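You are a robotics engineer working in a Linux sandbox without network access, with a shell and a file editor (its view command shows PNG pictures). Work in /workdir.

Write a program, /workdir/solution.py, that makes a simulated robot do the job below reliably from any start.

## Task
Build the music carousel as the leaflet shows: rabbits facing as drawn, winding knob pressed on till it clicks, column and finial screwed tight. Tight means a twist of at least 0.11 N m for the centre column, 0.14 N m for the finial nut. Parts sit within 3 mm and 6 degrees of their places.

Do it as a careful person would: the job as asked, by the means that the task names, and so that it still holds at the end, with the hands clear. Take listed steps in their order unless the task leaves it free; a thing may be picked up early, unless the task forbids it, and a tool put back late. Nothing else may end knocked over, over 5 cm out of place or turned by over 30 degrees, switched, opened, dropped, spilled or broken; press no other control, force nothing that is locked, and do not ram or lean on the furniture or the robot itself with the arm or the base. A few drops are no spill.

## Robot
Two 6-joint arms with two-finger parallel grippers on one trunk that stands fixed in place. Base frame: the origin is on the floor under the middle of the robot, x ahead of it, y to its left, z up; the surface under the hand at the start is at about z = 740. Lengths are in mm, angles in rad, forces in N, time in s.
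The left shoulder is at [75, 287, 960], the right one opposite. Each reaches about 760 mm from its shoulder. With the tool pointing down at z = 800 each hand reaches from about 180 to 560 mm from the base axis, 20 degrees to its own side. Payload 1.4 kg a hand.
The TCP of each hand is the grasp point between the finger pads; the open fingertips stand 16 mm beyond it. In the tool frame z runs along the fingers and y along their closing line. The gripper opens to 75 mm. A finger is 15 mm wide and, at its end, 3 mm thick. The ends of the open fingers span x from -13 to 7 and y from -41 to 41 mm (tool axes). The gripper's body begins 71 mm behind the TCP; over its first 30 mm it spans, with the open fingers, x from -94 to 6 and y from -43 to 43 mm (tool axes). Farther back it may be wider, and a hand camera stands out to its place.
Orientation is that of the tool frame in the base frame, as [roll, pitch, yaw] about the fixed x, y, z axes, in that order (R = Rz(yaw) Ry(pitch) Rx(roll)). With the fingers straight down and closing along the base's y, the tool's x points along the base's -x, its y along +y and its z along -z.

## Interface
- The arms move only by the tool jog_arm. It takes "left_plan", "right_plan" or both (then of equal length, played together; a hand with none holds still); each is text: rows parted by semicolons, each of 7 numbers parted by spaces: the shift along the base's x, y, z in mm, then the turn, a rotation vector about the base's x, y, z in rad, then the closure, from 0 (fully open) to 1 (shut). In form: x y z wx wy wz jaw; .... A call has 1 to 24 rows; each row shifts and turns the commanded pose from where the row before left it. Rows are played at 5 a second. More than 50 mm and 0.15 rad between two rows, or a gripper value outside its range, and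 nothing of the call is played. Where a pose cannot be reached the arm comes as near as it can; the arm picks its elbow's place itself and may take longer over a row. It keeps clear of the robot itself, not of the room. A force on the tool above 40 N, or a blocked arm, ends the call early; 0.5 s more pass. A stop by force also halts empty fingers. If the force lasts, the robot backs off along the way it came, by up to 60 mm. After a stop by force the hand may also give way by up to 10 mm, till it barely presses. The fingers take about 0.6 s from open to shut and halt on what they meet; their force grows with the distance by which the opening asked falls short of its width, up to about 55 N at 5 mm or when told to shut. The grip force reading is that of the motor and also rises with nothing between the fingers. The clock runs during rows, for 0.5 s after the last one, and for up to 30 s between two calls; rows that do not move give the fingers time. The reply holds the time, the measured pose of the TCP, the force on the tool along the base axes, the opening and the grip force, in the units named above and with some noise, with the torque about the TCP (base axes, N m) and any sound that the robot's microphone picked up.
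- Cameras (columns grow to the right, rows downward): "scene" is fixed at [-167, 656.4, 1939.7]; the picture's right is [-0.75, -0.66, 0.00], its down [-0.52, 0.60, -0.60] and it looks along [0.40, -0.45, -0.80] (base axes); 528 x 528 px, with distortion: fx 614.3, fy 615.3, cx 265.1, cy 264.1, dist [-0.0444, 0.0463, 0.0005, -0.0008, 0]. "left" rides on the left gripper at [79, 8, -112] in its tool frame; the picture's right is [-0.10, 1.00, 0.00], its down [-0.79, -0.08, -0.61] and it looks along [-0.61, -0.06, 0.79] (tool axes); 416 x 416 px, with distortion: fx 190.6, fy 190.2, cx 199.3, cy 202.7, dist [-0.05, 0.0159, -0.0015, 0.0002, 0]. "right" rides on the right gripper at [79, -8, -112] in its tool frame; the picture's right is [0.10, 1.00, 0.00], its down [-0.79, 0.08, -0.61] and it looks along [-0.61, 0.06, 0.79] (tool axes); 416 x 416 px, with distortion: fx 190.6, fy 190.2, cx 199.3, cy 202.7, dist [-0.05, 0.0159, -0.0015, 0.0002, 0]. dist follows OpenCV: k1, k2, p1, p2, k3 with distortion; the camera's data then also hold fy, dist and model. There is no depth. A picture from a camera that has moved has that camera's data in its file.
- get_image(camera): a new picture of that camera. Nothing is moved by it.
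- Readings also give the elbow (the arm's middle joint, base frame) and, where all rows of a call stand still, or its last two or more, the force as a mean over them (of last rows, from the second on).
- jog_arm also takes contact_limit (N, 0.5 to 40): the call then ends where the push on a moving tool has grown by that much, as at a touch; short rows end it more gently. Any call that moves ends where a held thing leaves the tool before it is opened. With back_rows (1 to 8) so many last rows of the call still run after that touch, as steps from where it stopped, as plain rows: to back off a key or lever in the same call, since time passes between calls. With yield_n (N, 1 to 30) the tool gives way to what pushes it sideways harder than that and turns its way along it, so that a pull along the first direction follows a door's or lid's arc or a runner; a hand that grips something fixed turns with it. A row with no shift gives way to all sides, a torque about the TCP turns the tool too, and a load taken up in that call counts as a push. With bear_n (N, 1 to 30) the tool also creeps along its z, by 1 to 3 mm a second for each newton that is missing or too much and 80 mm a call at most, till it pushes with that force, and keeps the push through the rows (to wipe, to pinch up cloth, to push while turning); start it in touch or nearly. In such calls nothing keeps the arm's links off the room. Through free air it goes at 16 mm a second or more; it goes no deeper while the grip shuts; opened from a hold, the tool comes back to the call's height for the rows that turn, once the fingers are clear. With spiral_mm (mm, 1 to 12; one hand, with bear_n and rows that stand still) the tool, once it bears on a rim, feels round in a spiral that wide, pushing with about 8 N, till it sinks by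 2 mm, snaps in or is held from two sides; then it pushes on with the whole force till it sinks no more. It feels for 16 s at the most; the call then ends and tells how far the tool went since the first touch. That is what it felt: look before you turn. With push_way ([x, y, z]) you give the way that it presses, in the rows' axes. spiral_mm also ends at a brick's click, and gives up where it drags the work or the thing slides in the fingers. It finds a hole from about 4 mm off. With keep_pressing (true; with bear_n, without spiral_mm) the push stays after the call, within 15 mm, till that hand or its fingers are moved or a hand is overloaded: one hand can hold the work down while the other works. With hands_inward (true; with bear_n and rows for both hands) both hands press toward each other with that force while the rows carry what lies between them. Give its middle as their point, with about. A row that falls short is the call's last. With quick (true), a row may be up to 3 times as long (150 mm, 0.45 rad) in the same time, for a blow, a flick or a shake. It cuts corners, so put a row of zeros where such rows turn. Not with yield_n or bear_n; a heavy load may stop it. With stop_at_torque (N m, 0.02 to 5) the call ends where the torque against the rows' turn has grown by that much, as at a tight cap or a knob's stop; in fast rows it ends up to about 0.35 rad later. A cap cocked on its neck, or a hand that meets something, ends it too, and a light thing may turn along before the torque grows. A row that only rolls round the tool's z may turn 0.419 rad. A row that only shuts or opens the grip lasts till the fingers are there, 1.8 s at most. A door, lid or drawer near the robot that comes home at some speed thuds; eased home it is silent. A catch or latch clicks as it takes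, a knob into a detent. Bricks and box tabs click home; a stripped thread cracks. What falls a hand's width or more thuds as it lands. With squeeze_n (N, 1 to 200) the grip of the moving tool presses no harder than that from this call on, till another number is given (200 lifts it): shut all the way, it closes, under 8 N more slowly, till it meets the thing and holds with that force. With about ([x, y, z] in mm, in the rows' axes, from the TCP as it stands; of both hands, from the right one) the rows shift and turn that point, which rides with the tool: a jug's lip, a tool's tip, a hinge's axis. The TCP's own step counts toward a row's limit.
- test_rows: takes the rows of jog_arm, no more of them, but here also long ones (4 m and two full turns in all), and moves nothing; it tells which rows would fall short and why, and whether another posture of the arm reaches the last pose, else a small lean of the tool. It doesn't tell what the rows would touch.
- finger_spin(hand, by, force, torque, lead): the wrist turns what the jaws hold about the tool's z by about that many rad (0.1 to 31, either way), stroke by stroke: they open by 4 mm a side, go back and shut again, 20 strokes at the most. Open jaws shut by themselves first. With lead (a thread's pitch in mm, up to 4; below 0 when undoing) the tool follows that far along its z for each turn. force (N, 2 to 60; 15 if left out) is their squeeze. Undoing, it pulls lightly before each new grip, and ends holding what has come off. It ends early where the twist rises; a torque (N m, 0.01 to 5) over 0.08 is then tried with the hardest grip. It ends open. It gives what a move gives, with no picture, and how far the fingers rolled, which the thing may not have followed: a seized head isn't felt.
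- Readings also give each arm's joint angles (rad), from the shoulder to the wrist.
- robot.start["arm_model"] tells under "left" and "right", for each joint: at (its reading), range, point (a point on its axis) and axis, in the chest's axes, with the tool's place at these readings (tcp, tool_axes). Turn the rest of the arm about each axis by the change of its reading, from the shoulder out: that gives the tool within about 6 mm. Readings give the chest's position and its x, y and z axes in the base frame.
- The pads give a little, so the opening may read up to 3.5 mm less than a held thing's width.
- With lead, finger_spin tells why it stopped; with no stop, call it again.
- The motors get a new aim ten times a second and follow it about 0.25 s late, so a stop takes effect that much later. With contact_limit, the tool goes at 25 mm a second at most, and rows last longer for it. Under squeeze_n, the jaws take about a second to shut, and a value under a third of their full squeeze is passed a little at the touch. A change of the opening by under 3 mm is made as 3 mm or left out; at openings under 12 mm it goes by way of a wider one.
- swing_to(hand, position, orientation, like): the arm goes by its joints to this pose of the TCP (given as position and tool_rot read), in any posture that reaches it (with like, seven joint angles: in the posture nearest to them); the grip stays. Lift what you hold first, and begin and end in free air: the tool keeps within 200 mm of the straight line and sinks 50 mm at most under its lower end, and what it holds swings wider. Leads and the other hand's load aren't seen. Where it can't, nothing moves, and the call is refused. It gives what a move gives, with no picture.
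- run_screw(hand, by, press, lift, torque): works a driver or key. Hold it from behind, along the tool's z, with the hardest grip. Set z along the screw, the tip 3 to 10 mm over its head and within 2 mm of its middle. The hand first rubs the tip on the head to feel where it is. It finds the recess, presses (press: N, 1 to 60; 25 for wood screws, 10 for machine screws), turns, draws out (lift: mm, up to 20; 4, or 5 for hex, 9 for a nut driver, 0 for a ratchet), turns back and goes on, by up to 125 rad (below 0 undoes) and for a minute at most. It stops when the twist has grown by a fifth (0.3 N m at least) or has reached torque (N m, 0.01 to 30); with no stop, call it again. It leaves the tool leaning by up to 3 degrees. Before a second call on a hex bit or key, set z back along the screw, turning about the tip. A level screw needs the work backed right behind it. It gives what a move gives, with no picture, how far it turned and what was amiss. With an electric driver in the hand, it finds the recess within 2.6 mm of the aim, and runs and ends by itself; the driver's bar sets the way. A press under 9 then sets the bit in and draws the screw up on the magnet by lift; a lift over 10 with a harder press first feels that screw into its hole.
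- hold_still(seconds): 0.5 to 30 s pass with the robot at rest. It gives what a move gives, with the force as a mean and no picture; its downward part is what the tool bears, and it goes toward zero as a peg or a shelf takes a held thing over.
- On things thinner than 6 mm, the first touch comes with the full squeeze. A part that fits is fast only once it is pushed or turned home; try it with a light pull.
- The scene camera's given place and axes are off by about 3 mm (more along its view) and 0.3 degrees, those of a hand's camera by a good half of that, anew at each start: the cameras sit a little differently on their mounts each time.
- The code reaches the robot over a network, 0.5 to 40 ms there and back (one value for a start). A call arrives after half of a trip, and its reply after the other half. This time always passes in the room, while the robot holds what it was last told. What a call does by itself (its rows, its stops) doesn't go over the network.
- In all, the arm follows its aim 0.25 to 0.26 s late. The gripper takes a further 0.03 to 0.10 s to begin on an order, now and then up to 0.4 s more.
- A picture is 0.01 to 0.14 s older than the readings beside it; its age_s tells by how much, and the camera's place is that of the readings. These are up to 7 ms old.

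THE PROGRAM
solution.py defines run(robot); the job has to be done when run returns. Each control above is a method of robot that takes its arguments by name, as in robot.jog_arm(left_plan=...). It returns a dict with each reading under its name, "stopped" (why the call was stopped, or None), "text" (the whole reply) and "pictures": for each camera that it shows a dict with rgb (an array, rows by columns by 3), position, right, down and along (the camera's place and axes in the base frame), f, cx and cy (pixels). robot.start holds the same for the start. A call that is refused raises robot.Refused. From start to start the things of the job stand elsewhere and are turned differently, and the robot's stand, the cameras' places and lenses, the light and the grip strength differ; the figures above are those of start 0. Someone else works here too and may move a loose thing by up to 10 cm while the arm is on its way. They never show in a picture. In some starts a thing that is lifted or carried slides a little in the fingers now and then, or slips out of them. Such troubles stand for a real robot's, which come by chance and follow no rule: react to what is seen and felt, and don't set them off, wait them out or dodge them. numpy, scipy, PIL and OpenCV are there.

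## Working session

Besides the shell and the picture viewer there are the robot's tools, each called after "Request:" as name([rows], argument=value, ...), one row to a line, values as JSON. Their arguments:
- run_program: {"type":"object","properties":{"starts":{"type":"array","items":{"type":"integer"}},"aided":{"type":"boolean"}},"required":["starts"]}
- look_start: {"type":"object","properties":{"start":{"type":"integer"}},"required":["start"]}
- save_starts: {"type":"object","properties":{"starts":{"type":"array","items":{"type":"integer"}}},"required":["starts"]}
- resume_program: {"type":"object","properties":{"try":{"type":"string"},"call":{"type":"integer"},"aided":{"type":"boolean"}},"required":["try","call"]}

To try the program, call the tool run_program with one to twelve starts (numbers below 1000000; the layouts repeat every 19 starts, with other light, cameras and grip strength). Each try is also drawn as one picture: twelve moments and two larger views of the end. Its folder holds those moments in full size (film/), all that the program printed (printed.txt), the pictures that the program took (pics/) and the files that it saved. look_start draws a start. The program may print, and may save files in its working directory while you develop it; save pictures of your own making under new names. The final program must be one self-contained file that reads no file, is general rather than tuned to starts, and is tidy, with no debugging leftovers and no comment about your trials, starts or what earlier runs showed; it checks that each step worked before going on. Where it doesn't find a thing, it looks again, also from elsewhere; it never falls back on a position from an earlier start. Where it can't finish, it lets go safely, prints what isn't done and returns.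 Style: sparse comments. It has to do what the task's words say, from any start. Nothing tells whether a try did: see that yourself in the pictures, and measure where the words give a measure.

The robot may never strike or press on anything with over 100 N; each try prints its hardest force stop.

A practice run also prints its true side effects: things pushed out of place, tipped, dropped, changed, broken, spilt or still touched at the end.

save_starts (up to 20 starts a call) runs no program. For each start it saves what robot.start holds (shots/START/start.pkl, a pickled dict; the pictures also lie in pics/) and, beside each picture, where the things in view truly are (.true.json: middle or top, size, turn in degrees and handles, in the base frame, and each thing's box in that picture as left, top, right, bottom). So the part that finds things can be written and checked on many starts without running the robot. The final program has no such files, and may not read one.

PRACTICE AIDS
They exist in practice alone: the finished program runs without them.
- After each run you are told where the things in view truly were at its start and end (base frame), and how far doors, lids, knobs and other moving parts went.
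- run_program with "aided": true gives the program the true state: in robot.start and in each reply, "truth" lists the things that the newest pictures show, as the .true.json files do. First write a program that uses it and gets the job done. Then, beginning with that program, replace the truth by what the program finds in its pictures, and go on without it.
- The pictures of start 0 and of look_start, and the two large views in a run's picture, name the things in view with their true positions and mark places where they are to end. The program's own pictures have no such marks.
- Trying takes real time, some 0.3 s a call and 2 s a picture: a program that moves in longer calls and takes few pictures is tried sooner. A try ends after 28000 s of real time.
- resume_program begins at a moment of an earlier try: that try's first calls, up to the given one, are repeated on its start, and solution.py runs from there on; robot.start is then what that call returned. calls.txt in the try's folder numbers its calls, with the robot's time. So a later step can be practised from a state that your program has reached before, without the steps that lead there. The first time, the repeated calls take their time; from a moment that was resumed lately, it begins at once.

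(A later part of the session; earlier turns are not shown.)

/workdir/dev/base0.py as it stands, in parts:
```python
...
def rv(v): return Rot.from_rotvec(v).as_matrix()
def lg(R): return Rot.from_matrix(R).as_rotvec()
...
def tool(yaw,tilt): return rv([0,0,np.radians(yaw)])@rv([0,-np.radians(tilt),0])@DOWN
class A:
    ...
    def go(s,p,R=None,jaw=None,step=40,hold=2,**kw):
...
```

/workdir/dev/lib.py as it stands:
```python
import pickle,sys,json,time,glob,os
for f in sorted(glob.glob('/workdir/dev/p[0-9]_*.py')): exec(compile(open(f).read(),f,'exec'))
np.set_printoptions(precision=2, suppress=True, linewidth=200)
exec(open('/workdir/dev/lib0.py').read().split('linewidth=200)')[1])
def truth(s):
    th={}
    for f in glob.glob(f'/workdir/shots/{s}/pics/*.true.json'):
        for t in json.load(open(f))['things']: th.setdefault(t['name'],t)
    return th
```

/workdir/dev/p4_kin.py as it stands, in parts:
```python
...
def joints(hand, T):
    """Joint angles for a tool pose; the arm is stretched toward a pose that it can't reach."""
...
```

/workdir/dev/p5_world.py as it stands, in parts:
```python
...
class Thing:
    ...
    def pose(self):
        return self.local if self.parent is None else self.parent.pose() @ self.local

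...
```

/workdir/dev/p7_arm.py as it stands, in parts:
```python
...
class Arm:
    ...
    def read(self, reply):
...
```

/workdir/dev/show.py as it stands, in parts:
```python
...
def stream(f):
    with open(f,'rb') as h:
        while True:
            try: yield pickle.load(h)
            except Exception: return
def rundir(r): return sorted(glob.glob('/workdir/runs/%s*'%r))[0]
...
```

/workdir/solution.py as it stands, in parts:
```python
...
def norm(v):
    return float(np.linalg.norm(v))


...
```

Request:
run_program(starts=[0], aided=true)

```text
start 0: the program ran to its end; ended at 57 s after 39 calls; force stops 0; side effects: none; picture: runs/008_start0/film.png
truly, at the start (base frame, mm): music box case middle [549.0, 12.0, 785.0], turned -64.0 degrees; clockwork movement middle [373.0, 220.0, 773.0], turned -82.0 degrees; small gear middle [368.0, 295.0, 752.0], turned -82.0 degrees; large gear middle [361.0, 380.0, 752.0], turned -82.0 degrees; carousel deck middle [514.0, 406.0, 756.0], turned -82.0 degrees; carousel turntable middle [595.0, -226.0, 754.0], turned -91.0 degrees; little tree middle [496.0, 242.0, 769.0], turned -82.0 degrees; little tree middle [565.0, 251.0, 769.0], turned -82.0 degrees; wooden rabbit middle [476.0, -194.0, 768.0], turned -91.0 degrees; brass pole middle [411.0, -193.0, 779.0], turned -91.0 degrees; wooden rabbit middle [475.0, -259.0, 768.0], turned -91.0 degrees; brass pole middle [410.0, -248.0, 779.0], turned -91.0 degrees; wooden rabbit middle [474.0, -324.0, 768.0], turned -91.0 degrees; brass pole middle [409.0, -303.0, 779.0], turned -91.0 degrees; wooden rabbit middle [473.0, -389.0, 768.0], turned -91.0 degrees; brass pole middle [409.0, -358.0, 779.0], turned -91.0 degrees
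truly, at the end (base frame, mm): music box case middle [388.0, -235.0, 785.0], turned -51.0 degrees; clockwork movement middle [373.0, 220.0, 773.0], turned -82.0 degrees; small gear middle [368.0, 295.0, 752.0], turned -82.0 degrees; large gear middle [361.0, 380.0, 752.0], turned -82.0 degrees; carousel deck middle [514.0, 406.0, 756.0], turned -82.0 degrees; carousel turntable middle [536.0, -380.0, 754.0], turned -69.0 degrees; little tree middle [496.0, 242.0, 769.0], turned -82.0 degrees; little tree middle [565.0, 251.0, 769.0], turned -82.0 degrees; wooden rabbit middle [412.0, -395.0, 768.0], turned -69.0 degrees; brass pole middle [348.0, -421.0, 779.0], turned -73.0 degrees; wooden rabbit middle [435.0, -455.0, 768.0], turned -69.0 degrees; brass pole middle [373.0, -473.0, 779.0], turned -66.0 degrees; wooden rabbit middle [458.0, -516.0, 768.0], turned -69.0 degrees; brass pole middle [389.0, -526.0, 779.0], turned -73.0 degrees; wooden rabbit middle [481.0, -577.0, 768.0], turned -69.0 degrees; brass pole middle [411.0, -577.0, 779.0], turned -68.0 degrees
[3 7s] located case [532.  22.] -62.0 0.65
[3 7s] located base tray [ 504. -310.] -92.0 0.27
[3 7s] located top tray [ 504. -310.] -92.0 0.56
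[3 7s] ==== step 0 draw_case  real 9
[3 7s] choose case 2.81 right tilt 20.0 room 20.46 [array([0.75, 1.16, 0.84, 0.81, 0.11, 0.29]), array([ 0.18,  0.03,  2.73,  0.04, -0.09, -0.25])]
[14 26s] seen case 0.87 544.9
[17 30s] align [ 0.32 -0.56  0.32]
[22 34s] align [-2.1   2.43  0.13]
[27 39s] align [-0.01 -1.65 -3.59]
[32 43s] align [0.55 0.57 2.48]
[33 45s] grip 7.9 8 [-1.33  0.48 -1.46 -0.01  0.    0.  ]
[39 57s] case [ 392.51 -237.38  740.  ] -50.81 0.64
[39 57s] ==== step 1 fit movement real 98
Traceback (most recent call last):
  File "solution.py", line 1163, in run
    step(*args)
    ~~~~^^^^^^^
  File "solution.py", line 1078, in fit
    arm, seat = self.fetch(part, parent, local, entry, turns)
                ~~~~~~~~~~^^^^^^^^^^^^^^^^^^^^^^^^^^^^^^^^^^^
  File "solution.py", line 1042, in fetch
    arm, hold, seat = self.choose(part, seats, holds, width + 10, entry + 25)
                      ~~~~~~~~~~~^^^^^^^^^^^^^^^^^^^^^^^^^^^^^^^^^^^^^^^^^^^^
  File "solution.py", line 978, in choose
    raise Trouble(f"no way to carry the {part.kind}")
<run_path>.Trouble: no way to carry the movement
[39 57s] end real 100
```

```bash
cd /workdir; python dev/show.py 008 1.15 4 0 1-39; sed -n 1,45p runs/008_start0/calls.txt | cut -c1-150
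```

```text
[3, 5, 6, 8, 9, 11, 12, 14, 17, 22, 27, 32, 39]
1 4.7 s jog_arm
2 6.8 s jog_arm
3 6.9 s get_image
4 13.4 s jog_arm
5 13.4 s get_image
6 13.8 s get_image
7 17.2 s jog_arm
8 17.2 s get_image
9 17.5 s get_image
10 21.4 s jog_arm
11 21.4 s get_image
12 21.8 s get_image
13 26.0 s jog_arm
14 26.0 s get_image
15 28.5 s jog_arm
16 29.6 s jog_arm
17 29.7 s get_image
18 31.6 s jog_arm
19 32.6 s jog_arm
20 33.5 s jog_arm
21 34.5 s jog_arm
22 34.5 s get_image
23 35.8 s jog_arm
24 36.7 s jog_arm
25 37.7 s jog_arm
26 38.6 s jog_arm
27 38.7 s get_image
28 39.8 s jog_arm
29 40.8 s jog_arm
30 41.7 s jog_arm
31 42.7 s jog_arm
32 42.7 s get_image
33 44.9 s jog_arm
34 50.3 s jog_arm
35 52.3 s jog_arm
36 54.4 s jog_arm
37 55.6 s jog_arm
38 57.3 s jog_arm
39 57.4 s get_image
```

View /workdir/v/a.png

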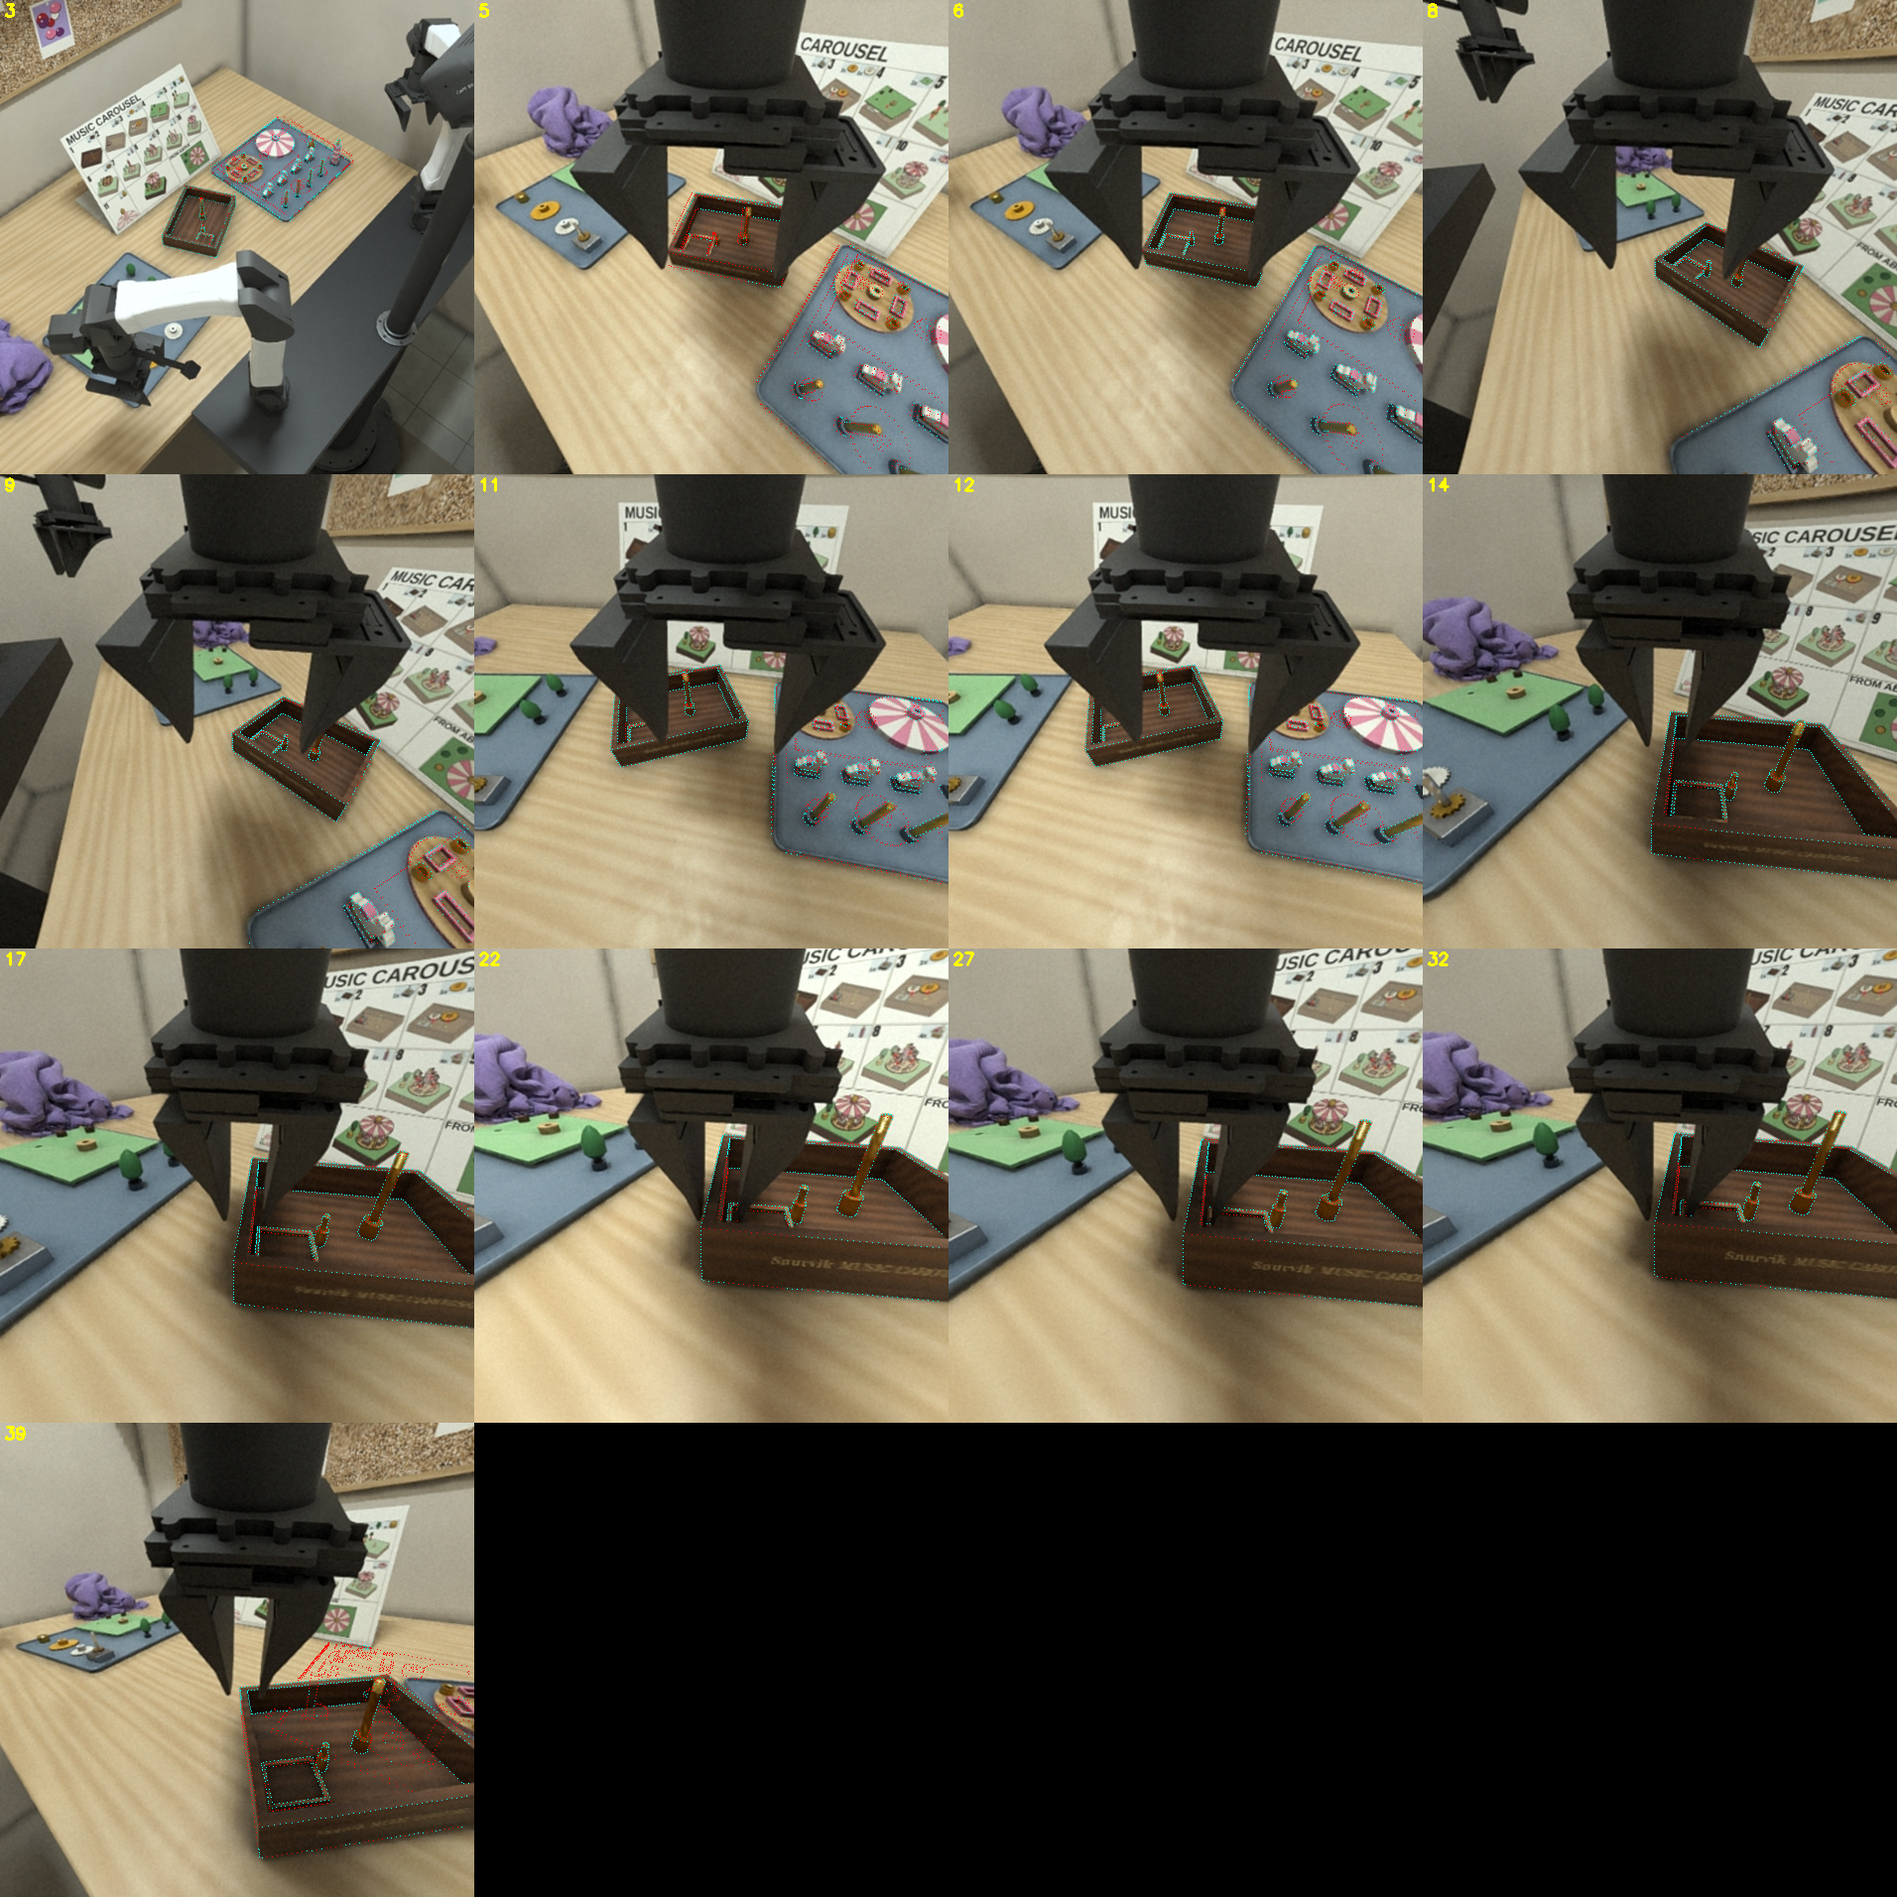

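View /workdir/runs/008_start0/film.png

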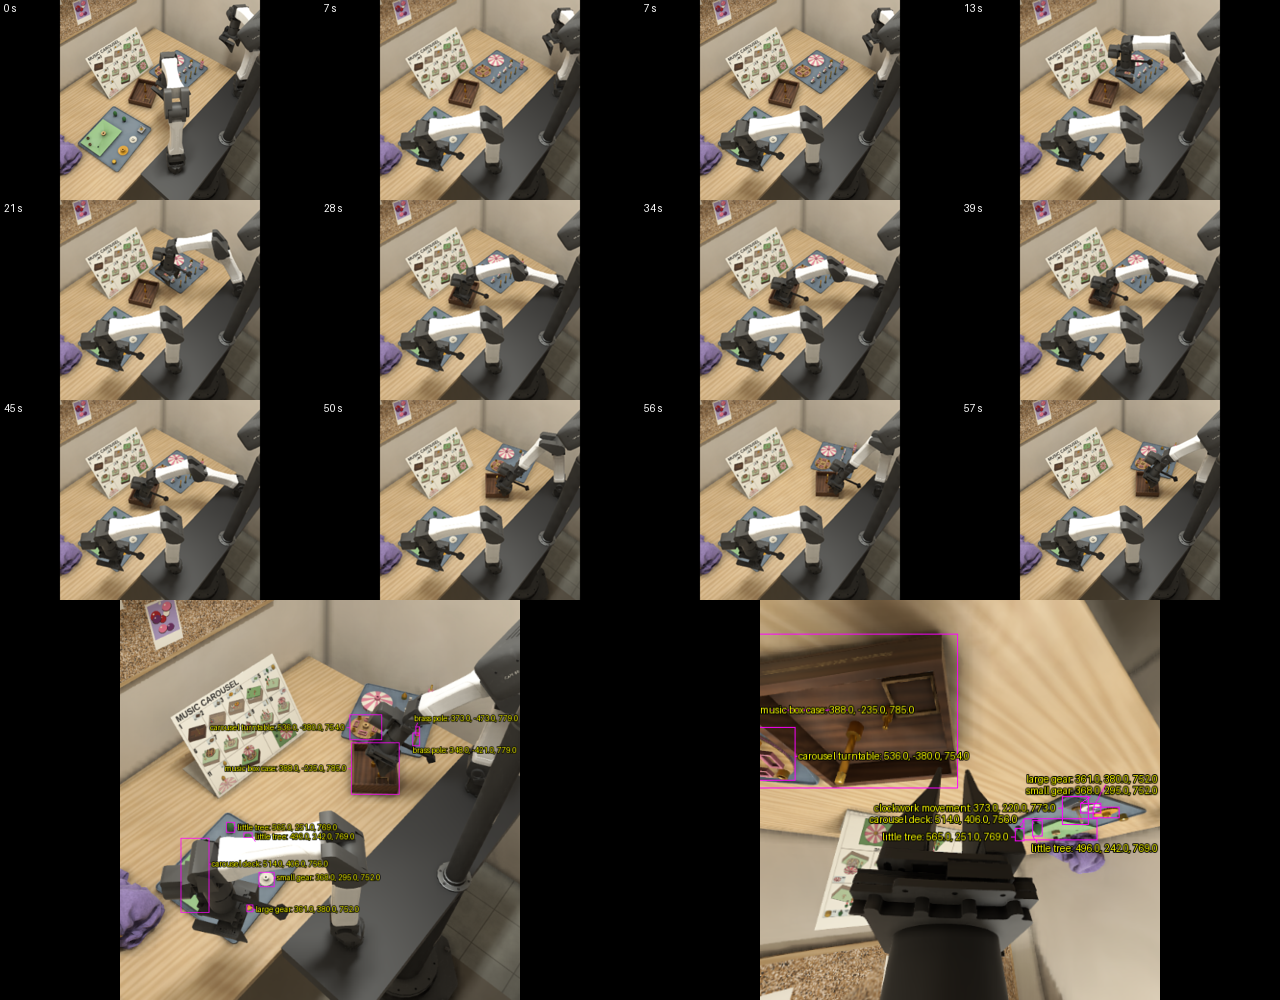

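```bash
cd /workdir; cat > dev/lag.py <<'E'
__name__='x'
exec(open('/workdir/dev/show.py').read())
def rd(rep,h): return joints(h,pose(Rotation.from_euler('xyz',rep[h+'_tool_rot']).as_matrix(),rep[h+'_position']))
np.set_printoptions(precision=1)
last={}; lo,hi=(int(x) for x in sys.argv[2].split('-')) if len(sys.argv)>2 else (0,9999)
for n,name,kw,rep,cmd in stream(rundir(sys.argv[1])+'/calls.pkl'):
    if name!='jog_arm': continue
    h='right' if 'right_plan' in kw else 'left'; q=rd(rep,h); qc=joints(h,cmd[h][0])
    if h in last and lo<=n<=hi: print(n,h[0],len(kw[h+'_plan'].split(';')),'dcmd',(qc-last[h][1])*1e3,'dq',(q-last[h][0])*1e3,'lag',(qc-q)*1e3,cmd[h][1].astype(int),rep[h+'_contact_force'])
    last[h]=q,qc
E
python dev/lag.py 008
```

```text
4 r 18 dcmd [1362.2  734.8 -835.1  110.3    0.   278.8] dq [1359.5  724.3 -822.7  101.5   -5.6  287.3] lag [ 2.5  5.7 -5.7  3.1  4.6 -1.7] [ 1  1 -1  1 -1  1] [0.2, -1.3, -0.5]
7 r 9 dcmd [ -21.3 -277.5  491.3 -426.6 -124.7 -488.3] dq [ -16.  -260.3  473.6 -414.7 -117.7 -489.4] lag [ -2.8 -11.5  12.   -8.9  -2.5  -0.6] [-1 -1  1 -1 -1 -1] [1.8, 0.6, 0.4]
10 r 14 dcmd [ -31.5  159.  -150.5  134.2  168.9  963.2] dq [ -32.   144.8 -136.9  122.3  159.9  955.2] lag [-2.4  2.8 -1.6  3.   6.6  7.4] [-1  1 -1  1  1  1] [-1.5, 0.0, 0.2]
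13 r 14 dcmd [ 220.5  669.6 -954.7   41.3   56.8 -192.4] dq [ 215.3  648.8 -926.2   34.5   61.8 -179.8] lag [  2.8  23.6 -30.1   9.7   1.6  -5.2] [ 1  1 -1  1  1 -1] [0.4, 0.0, 1.0]
15 r 8 dcmd [   0.2  -52.5  271.7 -218.9  -18.8   15.7] dq [   3.2  -39.7  257.5 -214.2  -12.3   10. ] lag [ -0.1  10.8 -15.9   5.1  -4.9   0.4] [ 1  1  1 -1 -1  1] [-0.8, -0.2, 0.2]
16 r 3 dcmd [  4.1   0.1 -16.   10.1  18.2  -7. ] dq [  1.7  15.2 -49.6  28.2  10.6  -5.7] lag [  2.3  -4.3  17.7 -13.    2.7  -0.8] [ 1  1 -1  1  1 -1] [-1.3, -1.3, -0.4]
18 r 6 dcmd [   1.6   14.4   94.6 -104.1    5.3    9.5] dq [   2.6    0.3  110.6 -113.3    6.1    8.9] lag [ 1.3  9.7  1.7 -3.8  2.  -0.2] [ 1  1  1 -1  1  1] [0.3, -0.5, 0.9]
19 r 2 dcmd [  2.6   0.1 -16.1  10.2   8.5  -7. ] dq [-2.1  1.6  0.4 -1.7  1.  -5.7] lag [  6.1   8.3 -14.9   8.    9.5  -1.5] [ 1  1 -1  1  1 -1] [-3.9, -2.5, 0.2]
20 r 2 dcmd [-17.8  -0.2   0.1  -0.  -20.5   6.8] dq [-6.9 -0.2 11.9 -6.4 -6.5  1.6] lag [ -4.8   8.3 -26.7  14.4  -4.5   3.7] [-1  1 -1  1 -1  1] [0.9, 1.0, -0.8]
21 r 2 dcmd [ 0.8  0.  -0.   0.  11.1  0.4] dq [ -5.    3.4 -26.9  18.1  -0.1   0.4] lag [ 1.   4.9  0.2 -3.7  6.7  3.7] [-1  1 -1  1  1  1] [-0.5, -2.3, 0.5]
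23 r 2 dcmd [ 13.4 -18.7  20.7 -12.6 -12.1   1. ] dq [  8.7  -6.3  20.2 -17.1  -3.6   1.3] lag [ 5.6 -7.5  0.7  0.9 -1.8  3.4] [ 1 -1  1 -1 -1  1] [2.5, 2.0, -0.5]
24 r 2 dcmd [ -1.6  -0.1 -16.   10.6  -5.2  -8.4] dq [  2.5   0.7 -22.9  19.4  -5.6  -0.7] lag [ 1.5 -8.3  7.6 -8.  -1.4 -4.3] [ 1 -1 -1  1 -1 -1] [1.7, 1.9, 0.8]
25 r 2 dcmd [  2.6   0.1  15.9 -10.6  17.1   0.7] dq [ 1.2 -0.7  7.6 -5.5 11.2 -5.4] lag [  2.8  -7.5  16.  -13.1   4.5   1.8] [ 1 -1  1 -1  1 -1] [-0.5, -1.2, -0.7]
26 r 2 dcmd [ 1.2  0.1 -0.   0.   3.8  8.4] dq [ 0.1 -0.3 -5.4  5.4 -0.6  6.7] lag [  3.9  -7.1  21.3 -18.5   8.9   3.5] [ 1 -1  1 -1  1  1] [-5.1, -4.0, 0.4]
28 r 2 dcmd [ 0.3 14.6  2.7 -1.   2.1 -8.3] dq [ 0.8  4.  10.6 -9.3  6.6 -6.2] lag [  3.4   3.5  13.5 -10.2   4.4   1.4] [ 1  1  1 -1  1 -1] [0.1, -0.6, 1.2]
29 r 2 dcmd [  0.6 -16.   -0.   -0.    1.9   8.2] dq [ 1.1  1.8 -9.1  8.   1.9  8.6] lag [  2.9 -14.2  22.6 -18.1   4.5   1. ] [ 1 -1  1 -1  1  1] [-1.5, -1.8, -0.1]
30 r 2 dcmd [-16.5  -0.2   0.1  -0.  -20.2  -9.3] dq [-6.5 -0.5  1.1 -4.7 -9.9 -4.7] lag [ -7.1 -13.8  21.6 -13.4  -5.9  -3.6] [-1 -1  1 -1 -1 -1] [-0.5, 0.9, -0.1]
31 r 2 dcmd [ 3.1  0.2 -0.1  0.  18.8  9.2] dq [ -0.7  -5.1  19.1 -11.9   6.8   0.5] lag [-3.3 -8.6  2.4 -1.5  6.1  5. ] [-1 -1  1 -1  1  1] [1.8, 2.5, 0.7]
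33 r 2 dcmd [0. 0. 0. 0. 0. 0.] dq [-1.   1.4 -3.4  1.1 -3.2 -3.9] lag [ -2.3 -10.    5.8  -2.6   9.3   8.9] [-1 -1  1 -1  1  1] [-0.3, 1.1, 0.8]
34 r 24 dcmd [ -573.6 -1190.6  2028.6  -823.8  -211.   -546.7] dq [-261.  -941.9 1696.3 -864.4 -193.3 -308.6] lag [-314.9 -258.7  338.    38.1   -8.4 -229.2] [-1 -1  1  1 -1 -1] [1.7, 5.3, -2.4]
35 r 10 dcmd [0. 0. 0. 0. 0. 0.] dq [-156.8 -169.4  225.2  -21.1  -72.5 -161.2] lag [-158.1  -89.2  112.9   59.2   64.1  -68. ] [-1 -1  1  1 -1 -1] [1.2, 6.5, -2.3]
36 r 8 dcmd [-0.  -0.   0.  -0.   8.9 -0. ] dq [  2.7 -10.5 -11.6  15.9   5.   14. ] lag [-160.9  -78.7  124.5   43.3   67.9  -82. ] [-1 -1  1  1  1 -1] [-0.3, 9.1, 0.2]
37 r 2 dcmd [0. 0. 0. 0. 0. 0.] dq [-12.4  -1.2  16.7  18.4  16.6  33. ] lag [-148.5  -77.6  107.8   24.9   51.3 -115. ] [-1 -1  1  1  1 -1] [-0.7, 5.5, 0.1]
38 r 6 dcmd [ 144.5 -171.5 -255.5  361.1  -47.3  111. ] dq [  91.6 -129.9 -243.2  348.7   41.5   85.4] lag [ -95.6 -119.1   95.5   37.4  -37.5  -89.4] [-1 -1 -1  1  1 -1] [-0.1, -0.6, -1.1]
```

```bash
cd /workdir; cat dev/base0.py > solution.py; cat >> solution.py <<'E'
def run(robot):
    R=A(robot,'right'); out={}
    def raw(rows,**kw):
        R.last=robot.jog_arm(right_plan=';'.join(' '.join('%.5f'%x for x in list(r)+[R.jaw]) for r in rows),**kw)
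        for r in rows: R.p=R.p+r[:3]; R.R=rv(r[3:])@R.R
        p,Q=R.pose(); return np.r_[p-R.p,lg(Q@R.R.T)*1000]
    Z=np.zeros(6); u=np.array([1,1,-.6,0,0,0]); u=u/np.linalg.norm(u)
    def series(name,f,n):
        R.go([330,-370,940],tool(0,0)); raw([u*4]*3)
        a=np.array([f(i) for i in range(n)]); out[name]=a
        print(name,'mean',a.mean(0),'sd',a.std(0),'dsd',np.diff(a,axis=0).std(0)); print(a.T[:3])
    series('1x12',lambda i:raw([u*12]),12)
    series('1x5',lambda i:raw([u*5]),16)
    series('5x1',lambda i:raw([u]*5),14)
    series('10x.3',lambda i:raw([u*.3]*10),12)
    series('1x5+tiny',lambda i:raw([u*5,u*.01]),16)
    series('1x5 lim',lambda i:raw([u*5],contact_limit=20),14)
    def sw(i):
        R.p=R.p+u[:3]*5
        R.last=robot.swing_to(hand='right',position=list(R.p),orientation=list(Rot.from_matrix(R.R).as_euler('xyz')))
        if i==0: print(R.last['text'])
        p,Q=R.pose(); return np.r_[p-R.p,lg(Q@R.R.T)*1000]
    series('swing',sw,12)
    print(R.last['time_s'])
    pickle.dump(out,open('log.pkl','wb'))
E
```

```text
(no output)
```

Request:
run_program(starts=[0], aided=true)

```text
start 0: the program ran to its end; ended at 127 s after 110 calls; force stops 0; side effects: none; picture: runs/009_start0/film.png
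truly, at the start (base frame, mm): music box case middle [549.0, 12.0, 785.0], turned -64.0 degrees; clockwork movement middle [373.0, 220.0, 773.0], turned -82.0 degrees; small gear middle [368.0, 295.0, 752.0], turned -82.0 degrees; large gear middle [361.0, 380.0, 752.0], turned -82.0 degrees; carousel deck middle [514.0, 406.0, 756.0], turned -82.0 degrees; carousel turntable middle [595.0, -226.0, 754.0], turned -91.0 degrees; little tree middle [496.0, 242.0, 769.0], turned -82.0 degrees; little tree middle [565.0, 251.0, 769.0], turned -82.0 degrees; wooden rabbit middle [476.0, -194.0, 768.0], turned -91.0 degrees; brass pole middle [411.0, -193.0, 779.0], turned -91.0 degrees; wooden rabbit middle [475.0, -259.0, 768.0], turned -91.0 degrees; brass pole middle [410.0, -248.0, 779.0], turned -91.0 degrees; wooden rabbit middle [474.0, -324.0, 768.0], turned -91.0 degrees; brass pole middle [409.0, -303.0, 779.0], turned -91.0 degrees; wooden rabbit middle [473.0, -389.0, 768.0], turned -91.0 degrees; brass pole middle [409.0, -358.0, 779.0], turned -91.0 degrees
truly, at the end (base frame, mm): music box case middle [549.0, 12.0, 785.0], turned -64.0 degrees; clockwork movement middle [373.0, 220.0, 773.0], turned -82.0 degrees; small gear middle [368.0, 295.0, 752.0], turned -82.0 degrees; large gear middle [361.0, 380.0, 752.0], turned -82.0 degrees; carousel deck middle [514.0, 406.0, 756.0], turned -82.0 degrees; carousel turntable middle [595.0, -226.0, 754.0], turned -91.0 degrees; little tree middle [496.0, 242.0, 769.0], turned -82.0 degrees; little tree middle [565.0, 251.0, 769.0], turned -82.0 degrees; wooden rabbit middle [476.0, -194.0, 768.0], turned -91.0 degrees; brass pole middle [411.0, -193.0, 779.0], turned -91.0 degrees; wooden rabbit middle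 [475.0, -259.0, 768.0], turned -91.0 degrees; brass pole middle [410.0, -248.0, 779.0], turned -91.0 degrees; wooden rabbit middle [474.0, -324.0, 768.0], turned -91.0 degrees; brass pole middle [409.0, -303.0, 779.0], turned -91.0 degrees; wooden rabbit middle [473.0, -389.0, 768.0], turned -91.0 degrees; brass pole middle [409.0, -358.0, 779.0], turned -91.0 degrees
32  2.27  2.62  2.47  1.51  2.86  2.31  2.35]
 [ 3.64  2.98  1.93  3.28  4.22  2.97  2.82  2.87  3.21  3.46  3.91  3.35]
 [-0.74 -0.67 -0.4  -0.63 -1.05 -0.58 -0.31  0.96  0.53  1.    0.38  1.55]]
right go [ 330. -370.  940.] err [ 5.6  4.5 -1. ] [ 0.02 -0.   -0.02] F [1.1, 0.1, 1.0] q [-0.201, 0.218, 0.0, 1.747, 1.176, 1.571, -0.202] None [] 1.0s
1x5+tiny mean [2.29 3.46 0.07 1.59 4.5  2.21] sd [0.56 0.51 0.73 0.   1.12 0.93] dsd [0.6  0.63 0.53 0.   1.79 1.46]
[[ 1.23  2.07  2.9   2.64  2.68  1.92  3.16  3.2   2.84  2.28  2.02  2.05  2.09  1.63  2.37  1.61]
 [ 4.03  3.57  3.2   2.94  3.48  4.02  3.96  4.3   3.74  3.78  2.72  3.55  2.29  3.33  3.27  3.21]
 [-0.26 -1.1  -0.94 -0.99 -0.73 -0.37  0.48  0.74  0.1   1.05  0.41  0.17  0.02  0.18  1.04  1.29]]
right go [ 330. -370.  940.] err [ 7.4  4.5 -2.5] [-0.02  0.   -0.03] F [1.3, -0.2, -0.3] q [-0.201, 0.225, 0.0, 1.744, 1.173, 1.571, -0.201] None [] 1.2s
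1x5 lim mean [2.81 4.29 0.41 1.59 5.29 2.02] sd [0.88 0.38 0.32 0.   1.28 0.82] dsd [0.62 0.5  0.56 0.   1.32 1.36]
[[ 2.33  2.18  2.12  2.27  3.52  2.86  2.11  1.75  2.6   2.14  2.69  3.63  4.38  4.72]
 [ 4.23  3.98  4.12  3.67  4.92  4.76  4.71  4.35  4.1   4.04  3.69  4.53  4.18  4.72]
 [ 0.54  0.69  0.25  0.2   0.85  0.1   0.86 -0.29  0.16  0.82  0.27  0.32  0.57  0.43]]
right go [ 330. -370.  940.] err [ 8.2  6.7 -0.9] [0.03 0.11 0.09] F [1.1, 0.7, -0.1] q [-0.194, 0.227, 0.0, 1.735, 1.182, 1.571, -0.195] None [] 1.7s
time_s: 119.0
left_position: [262.6, 78.6, 1010.8]
left_tool_rot: [3.14, 0.005, 3.14]
left_contact_force: [0.6, -0.1, -0.6]
left_moment: [-0.01, 0.0, -0.01]
left_opening: 75.0
left_grasp_force: 0.1
left_joint angles: [0.735, 0.234, 0.0, 1.442, 1.464, 1.576, 0.731]
left_elbow: [120.0, 245.8, 1217.0]
right_position: [341.5, -358.7, 933.8]
right_tool_rot: [-3.141, -0.003, -3.142]
right_contact_force: [1.0, -0.3, 0.0]
right_moment: [0.0, 0.01, -0.03]
right_opening: 75.0
right_grasp_force: 0.1
right_joint angles: [-0.178, 0.241, 0.0, 1.74, 1.164, 1.571, -0.178]
right_elbow: [142.0, -314.9, 1216.0]
chest position: [-0.1, 0.0, 960.0]
chest axes: [[1.0, 0.0, 0.0], [0.0, 1.0, 0.0], [0.0, 0.0, 1.0]]
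swing mean [-1.85 -0.53  0.8   1.22  5.17  1.82] sd [0.82 0.29 0.29 0.81 1.77 1.33] dsd [0.79 0.41 0.48 0.63 2.54 1.55]
[[ 0.43 -1.52 -2.28 -2.33 -1.88 -1.64 -2.59 -2.65 -2.6  -1.86 -2.11 -1.17]
 [ 0.23 -0.82 -0.58 -0.43 -0.78 -0.84 -0.29 -0.35 -0.8  -0.66 -0.61 -0.47]
 [ 0.44  1.49  0.75  0.8   0.55  1.2   0.96  0.61  0.76  0.82  0.47  0.72]]
127.3
```

```bash
cd /workdir; grep -v "^right go\|^left_" runs/009*/printed.txt
```

```text
1x12 mean [-1.89 -1.03  0.62  2.09  5.67  2.07] sd [0.74 0.72 0.72 0.87 2.13 1.22] dsd [0.96 0.83 0.71 0.58 2.1  1.68]
[[-2.02 -2.93 -1.75 -2.46 -2.87 -2.68 -0.89 -0.8  -2.01 -1.12 -2.04 -1.05]
 [-0.32 -0.83 -0.95 -1.56 -0.67 -0.28 -0.19 -1.7  -2.21 -1.72 -1.84 -0.05]
 [ 1.37  0.26 -0.35  0.53  0.72  0.31 -0.21 -0.32  0.87  0.85  1.14  2.23]]
1x5 mean [-1.91 -0.08  0.27  1.59  5.25  1.96] sd [0.59 0.59 0.62 0.   1.39 0.78] dsd [0.64 0.83 0.88 0.   2.   1.26]
[[-2.67 -2.72 -1.98 -2.23 -2.28 -1.34 -2.29 -1.85 -1.8  -0.96 -0.61 -1.37 -2.02 -1.88 -2.73 -1.79]
 [-0.67  0.08  1.12 -0.63 -0.98 -0.84  0.01 -0.15  0.6  -0.06  0.29 -0.47  0.98  0.12 -0.23 -0.49]
 [ 0.64  1.09  0.55  0.4  -0.65  1.2   0.16  0.11 -0.04  0.52 -1.23 -0.38  0.17  0.73  0.98  0.13]]
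5x1 mean [ 0.51  1.46 -0.79  1.52  4.14  2.02] sd [1.11 1.14 0.54 0.26 1.25 0.82] dsd [0.8  0.53 0.52 0.27 1.57 1.23]
[[-0.07 -0.72 -0.68 -1.93  0.02  0.36  0.71  0.85  0.8   1.04  0.59  2.03  2.28  1.82]
 [-0.37 -0.32 -0.08  1.17  0.62  0.86  1.41  1.45  2.6   2.74  2.39  2.93  2.58  2.42]
 [ 0.24 -0.31 -0.85 -0.2  -0.75 -0.4  -0.74 -0.19 -1.44 -1.08 -1.23 -1.08 -1.33 -1.67]]
10x.3 mean [2.35 3.22 0.   1.34 3.42 1.84] sd [0.33 0.56 0.81 0.59 2.02 0.83] dsd [0.57 0.77 0.6  0.74 3.01 1.24]
[[ 2.44  2.58  2.53  1.98  2.32  2.27  2.62  2.47  1.51  2.86  2.31  2.35]
 [ 3.64  2.98  1.93  3.28  4.22  2.97  2.82  2.87  3.21  3.46  3.91  3.35]
 [-0.74 -0.67 -0.4  -0.63 -1.05 -0.58 -0.31  0.96  0.53  1.    0.38  1.55]]
1x5+tiny mean [2.29 3.46 0.07 1.59 4.5  2.21] sd [0.56 0.51 0.73 0.   1.12 0.93] dsd [0.6  0.63 0.53 0.   1.79 1.46]
[[ 1.23  2.07  2.9   2.64  2.68  1.92  3.16  3.2   2.84  2.28  2.02  2.05  2.09  1.63  2.37  1.61]
 [ 4.03  3.57  3.2   2.94  3.48  4.02  3.96  4.3   3.74  3.78  2.72  3.55  2.29  3.33  3.27  3.21]
 [-0.26 -1.1  -0.94 -0.99 -0.73 -0.37  0.48  0.74  0.1   1.05  0.41  0.17  0.02  0.18  1.04  1.29]]
1x5 lim mean [2.81 4.29 0.41 1.59 5.29 2.02] sd [0.88 0.38 0.32 0.   1.28 0.82] dsd [0.62 0.5  0.56 0.   1.32 1.36]
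[[ 2.33  2.18  2.12  2.27  3.52  2.86  2.11  1.75  2.6   2.14  2.69  3.63  4.38  4.72]
 [ 4.23  3.98  4.12  3.67  4.92  4.76  4.71  4.35  4.1   4.04  3.69  4.53  4.18  4.72]
 [ 0.54  0.69  0.25  0.2   0.85  0.1   0.86 -0.29  0.16  0.82  0.27  0.32  0.57  0.43]]
time_s: 119.0
right_position: [341.5, -358.7, 933.8]
right_tool_rot: [-3.141, -0.003, -3.142]
right_contact_force: [1.0, -0.3, 0.0]
right_moment: [0.0, 0.01, -0.03]
right_opening: 75.0
right_grasp_force: 0.1
right_joint angles: [-0.178, 0.241, 0.0, 1.74, 1.164, 1.571, -0.178]
right_elbow: [142.0, -314.9, 1216.0]
chest position: [-0.1, 0.0, 960.0]
chest axes: [[1.0, 0.0, 0.0], [0.0, 1.0, 0.0], [0.0, 0.0, 1.0]]
swing mean [-1.85 -0.53  0.8   1.22  5.17  1.82] sd [0.82 0.29 0.29 0.81 1.77 1.33] dsd [0.79 0.41 0.48 0.63 2.54 1.55]
[[ 0.43 -1.52 -2.28 -2.33 -1.88 -1.64 -2.59 -2.65 -2.6  -1.86 -2.11 -1.17]
 [ 0.23 -0.82 -0.58 -0.43 -0.78 -0.84 -0.29 -0.35 -0.8  -0.66 -0.61 -0.47]
 [ 0.44  1.49  0.75  0.8   0.55  1.2   0.96  0.61  0.76  0.82  0.47  0.72]]
127.3
```

```bash
cd /workdir; ls; ls dev; wc -l dev/*.py; ls runs
```

```text
dev
pics
runs
shots
solution.py
start0
sv
v
ba.py
ba1.pkl
ba2.pkl
ba3.pkl
base0.py
build.py
cam0.py
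crop.py
devhook.py
gfit.py
gfit2.py
grip.pkl
kin.pkl
lag.py
lib.py
lib0.py
mont.py
p0_head.py
p1_shape.py
p2_parts.py
p3_view.py
p4_kin.py
p5_world.py
p6_find.py
p7_arm.py
p8_job.py
pm.py
show.py
   60 dev/ba.py
   50 dev/base0.py
   17 dev/build.py
   15 dev/cam0.py
   11 dev/crop.py
   70 dev/devhook.py
   29 dev/gfit.py
   58 dev/gfit2.py
   10 dev/lag.py
    9 dev/lib.py
   14 dev/lib0.py
   13 dev/mont.py
   68 dev/p0_head.py
  123 dev/p1_shape.py
  109 dev/p2_parts.py
  136 dev/p3_view.py
   67 dev/p4_kin.py
  152 dev/p5_world.py
   54 dev/p6_find.py
  123 dev/p7_arm.py
  266 dev/p8_job.py
   58 dev/pm.py
   26 dev/show.py
 1538 total
002_start3
003_start3
004_start8
005_start8
006_start8
008_start0
009_start0
```

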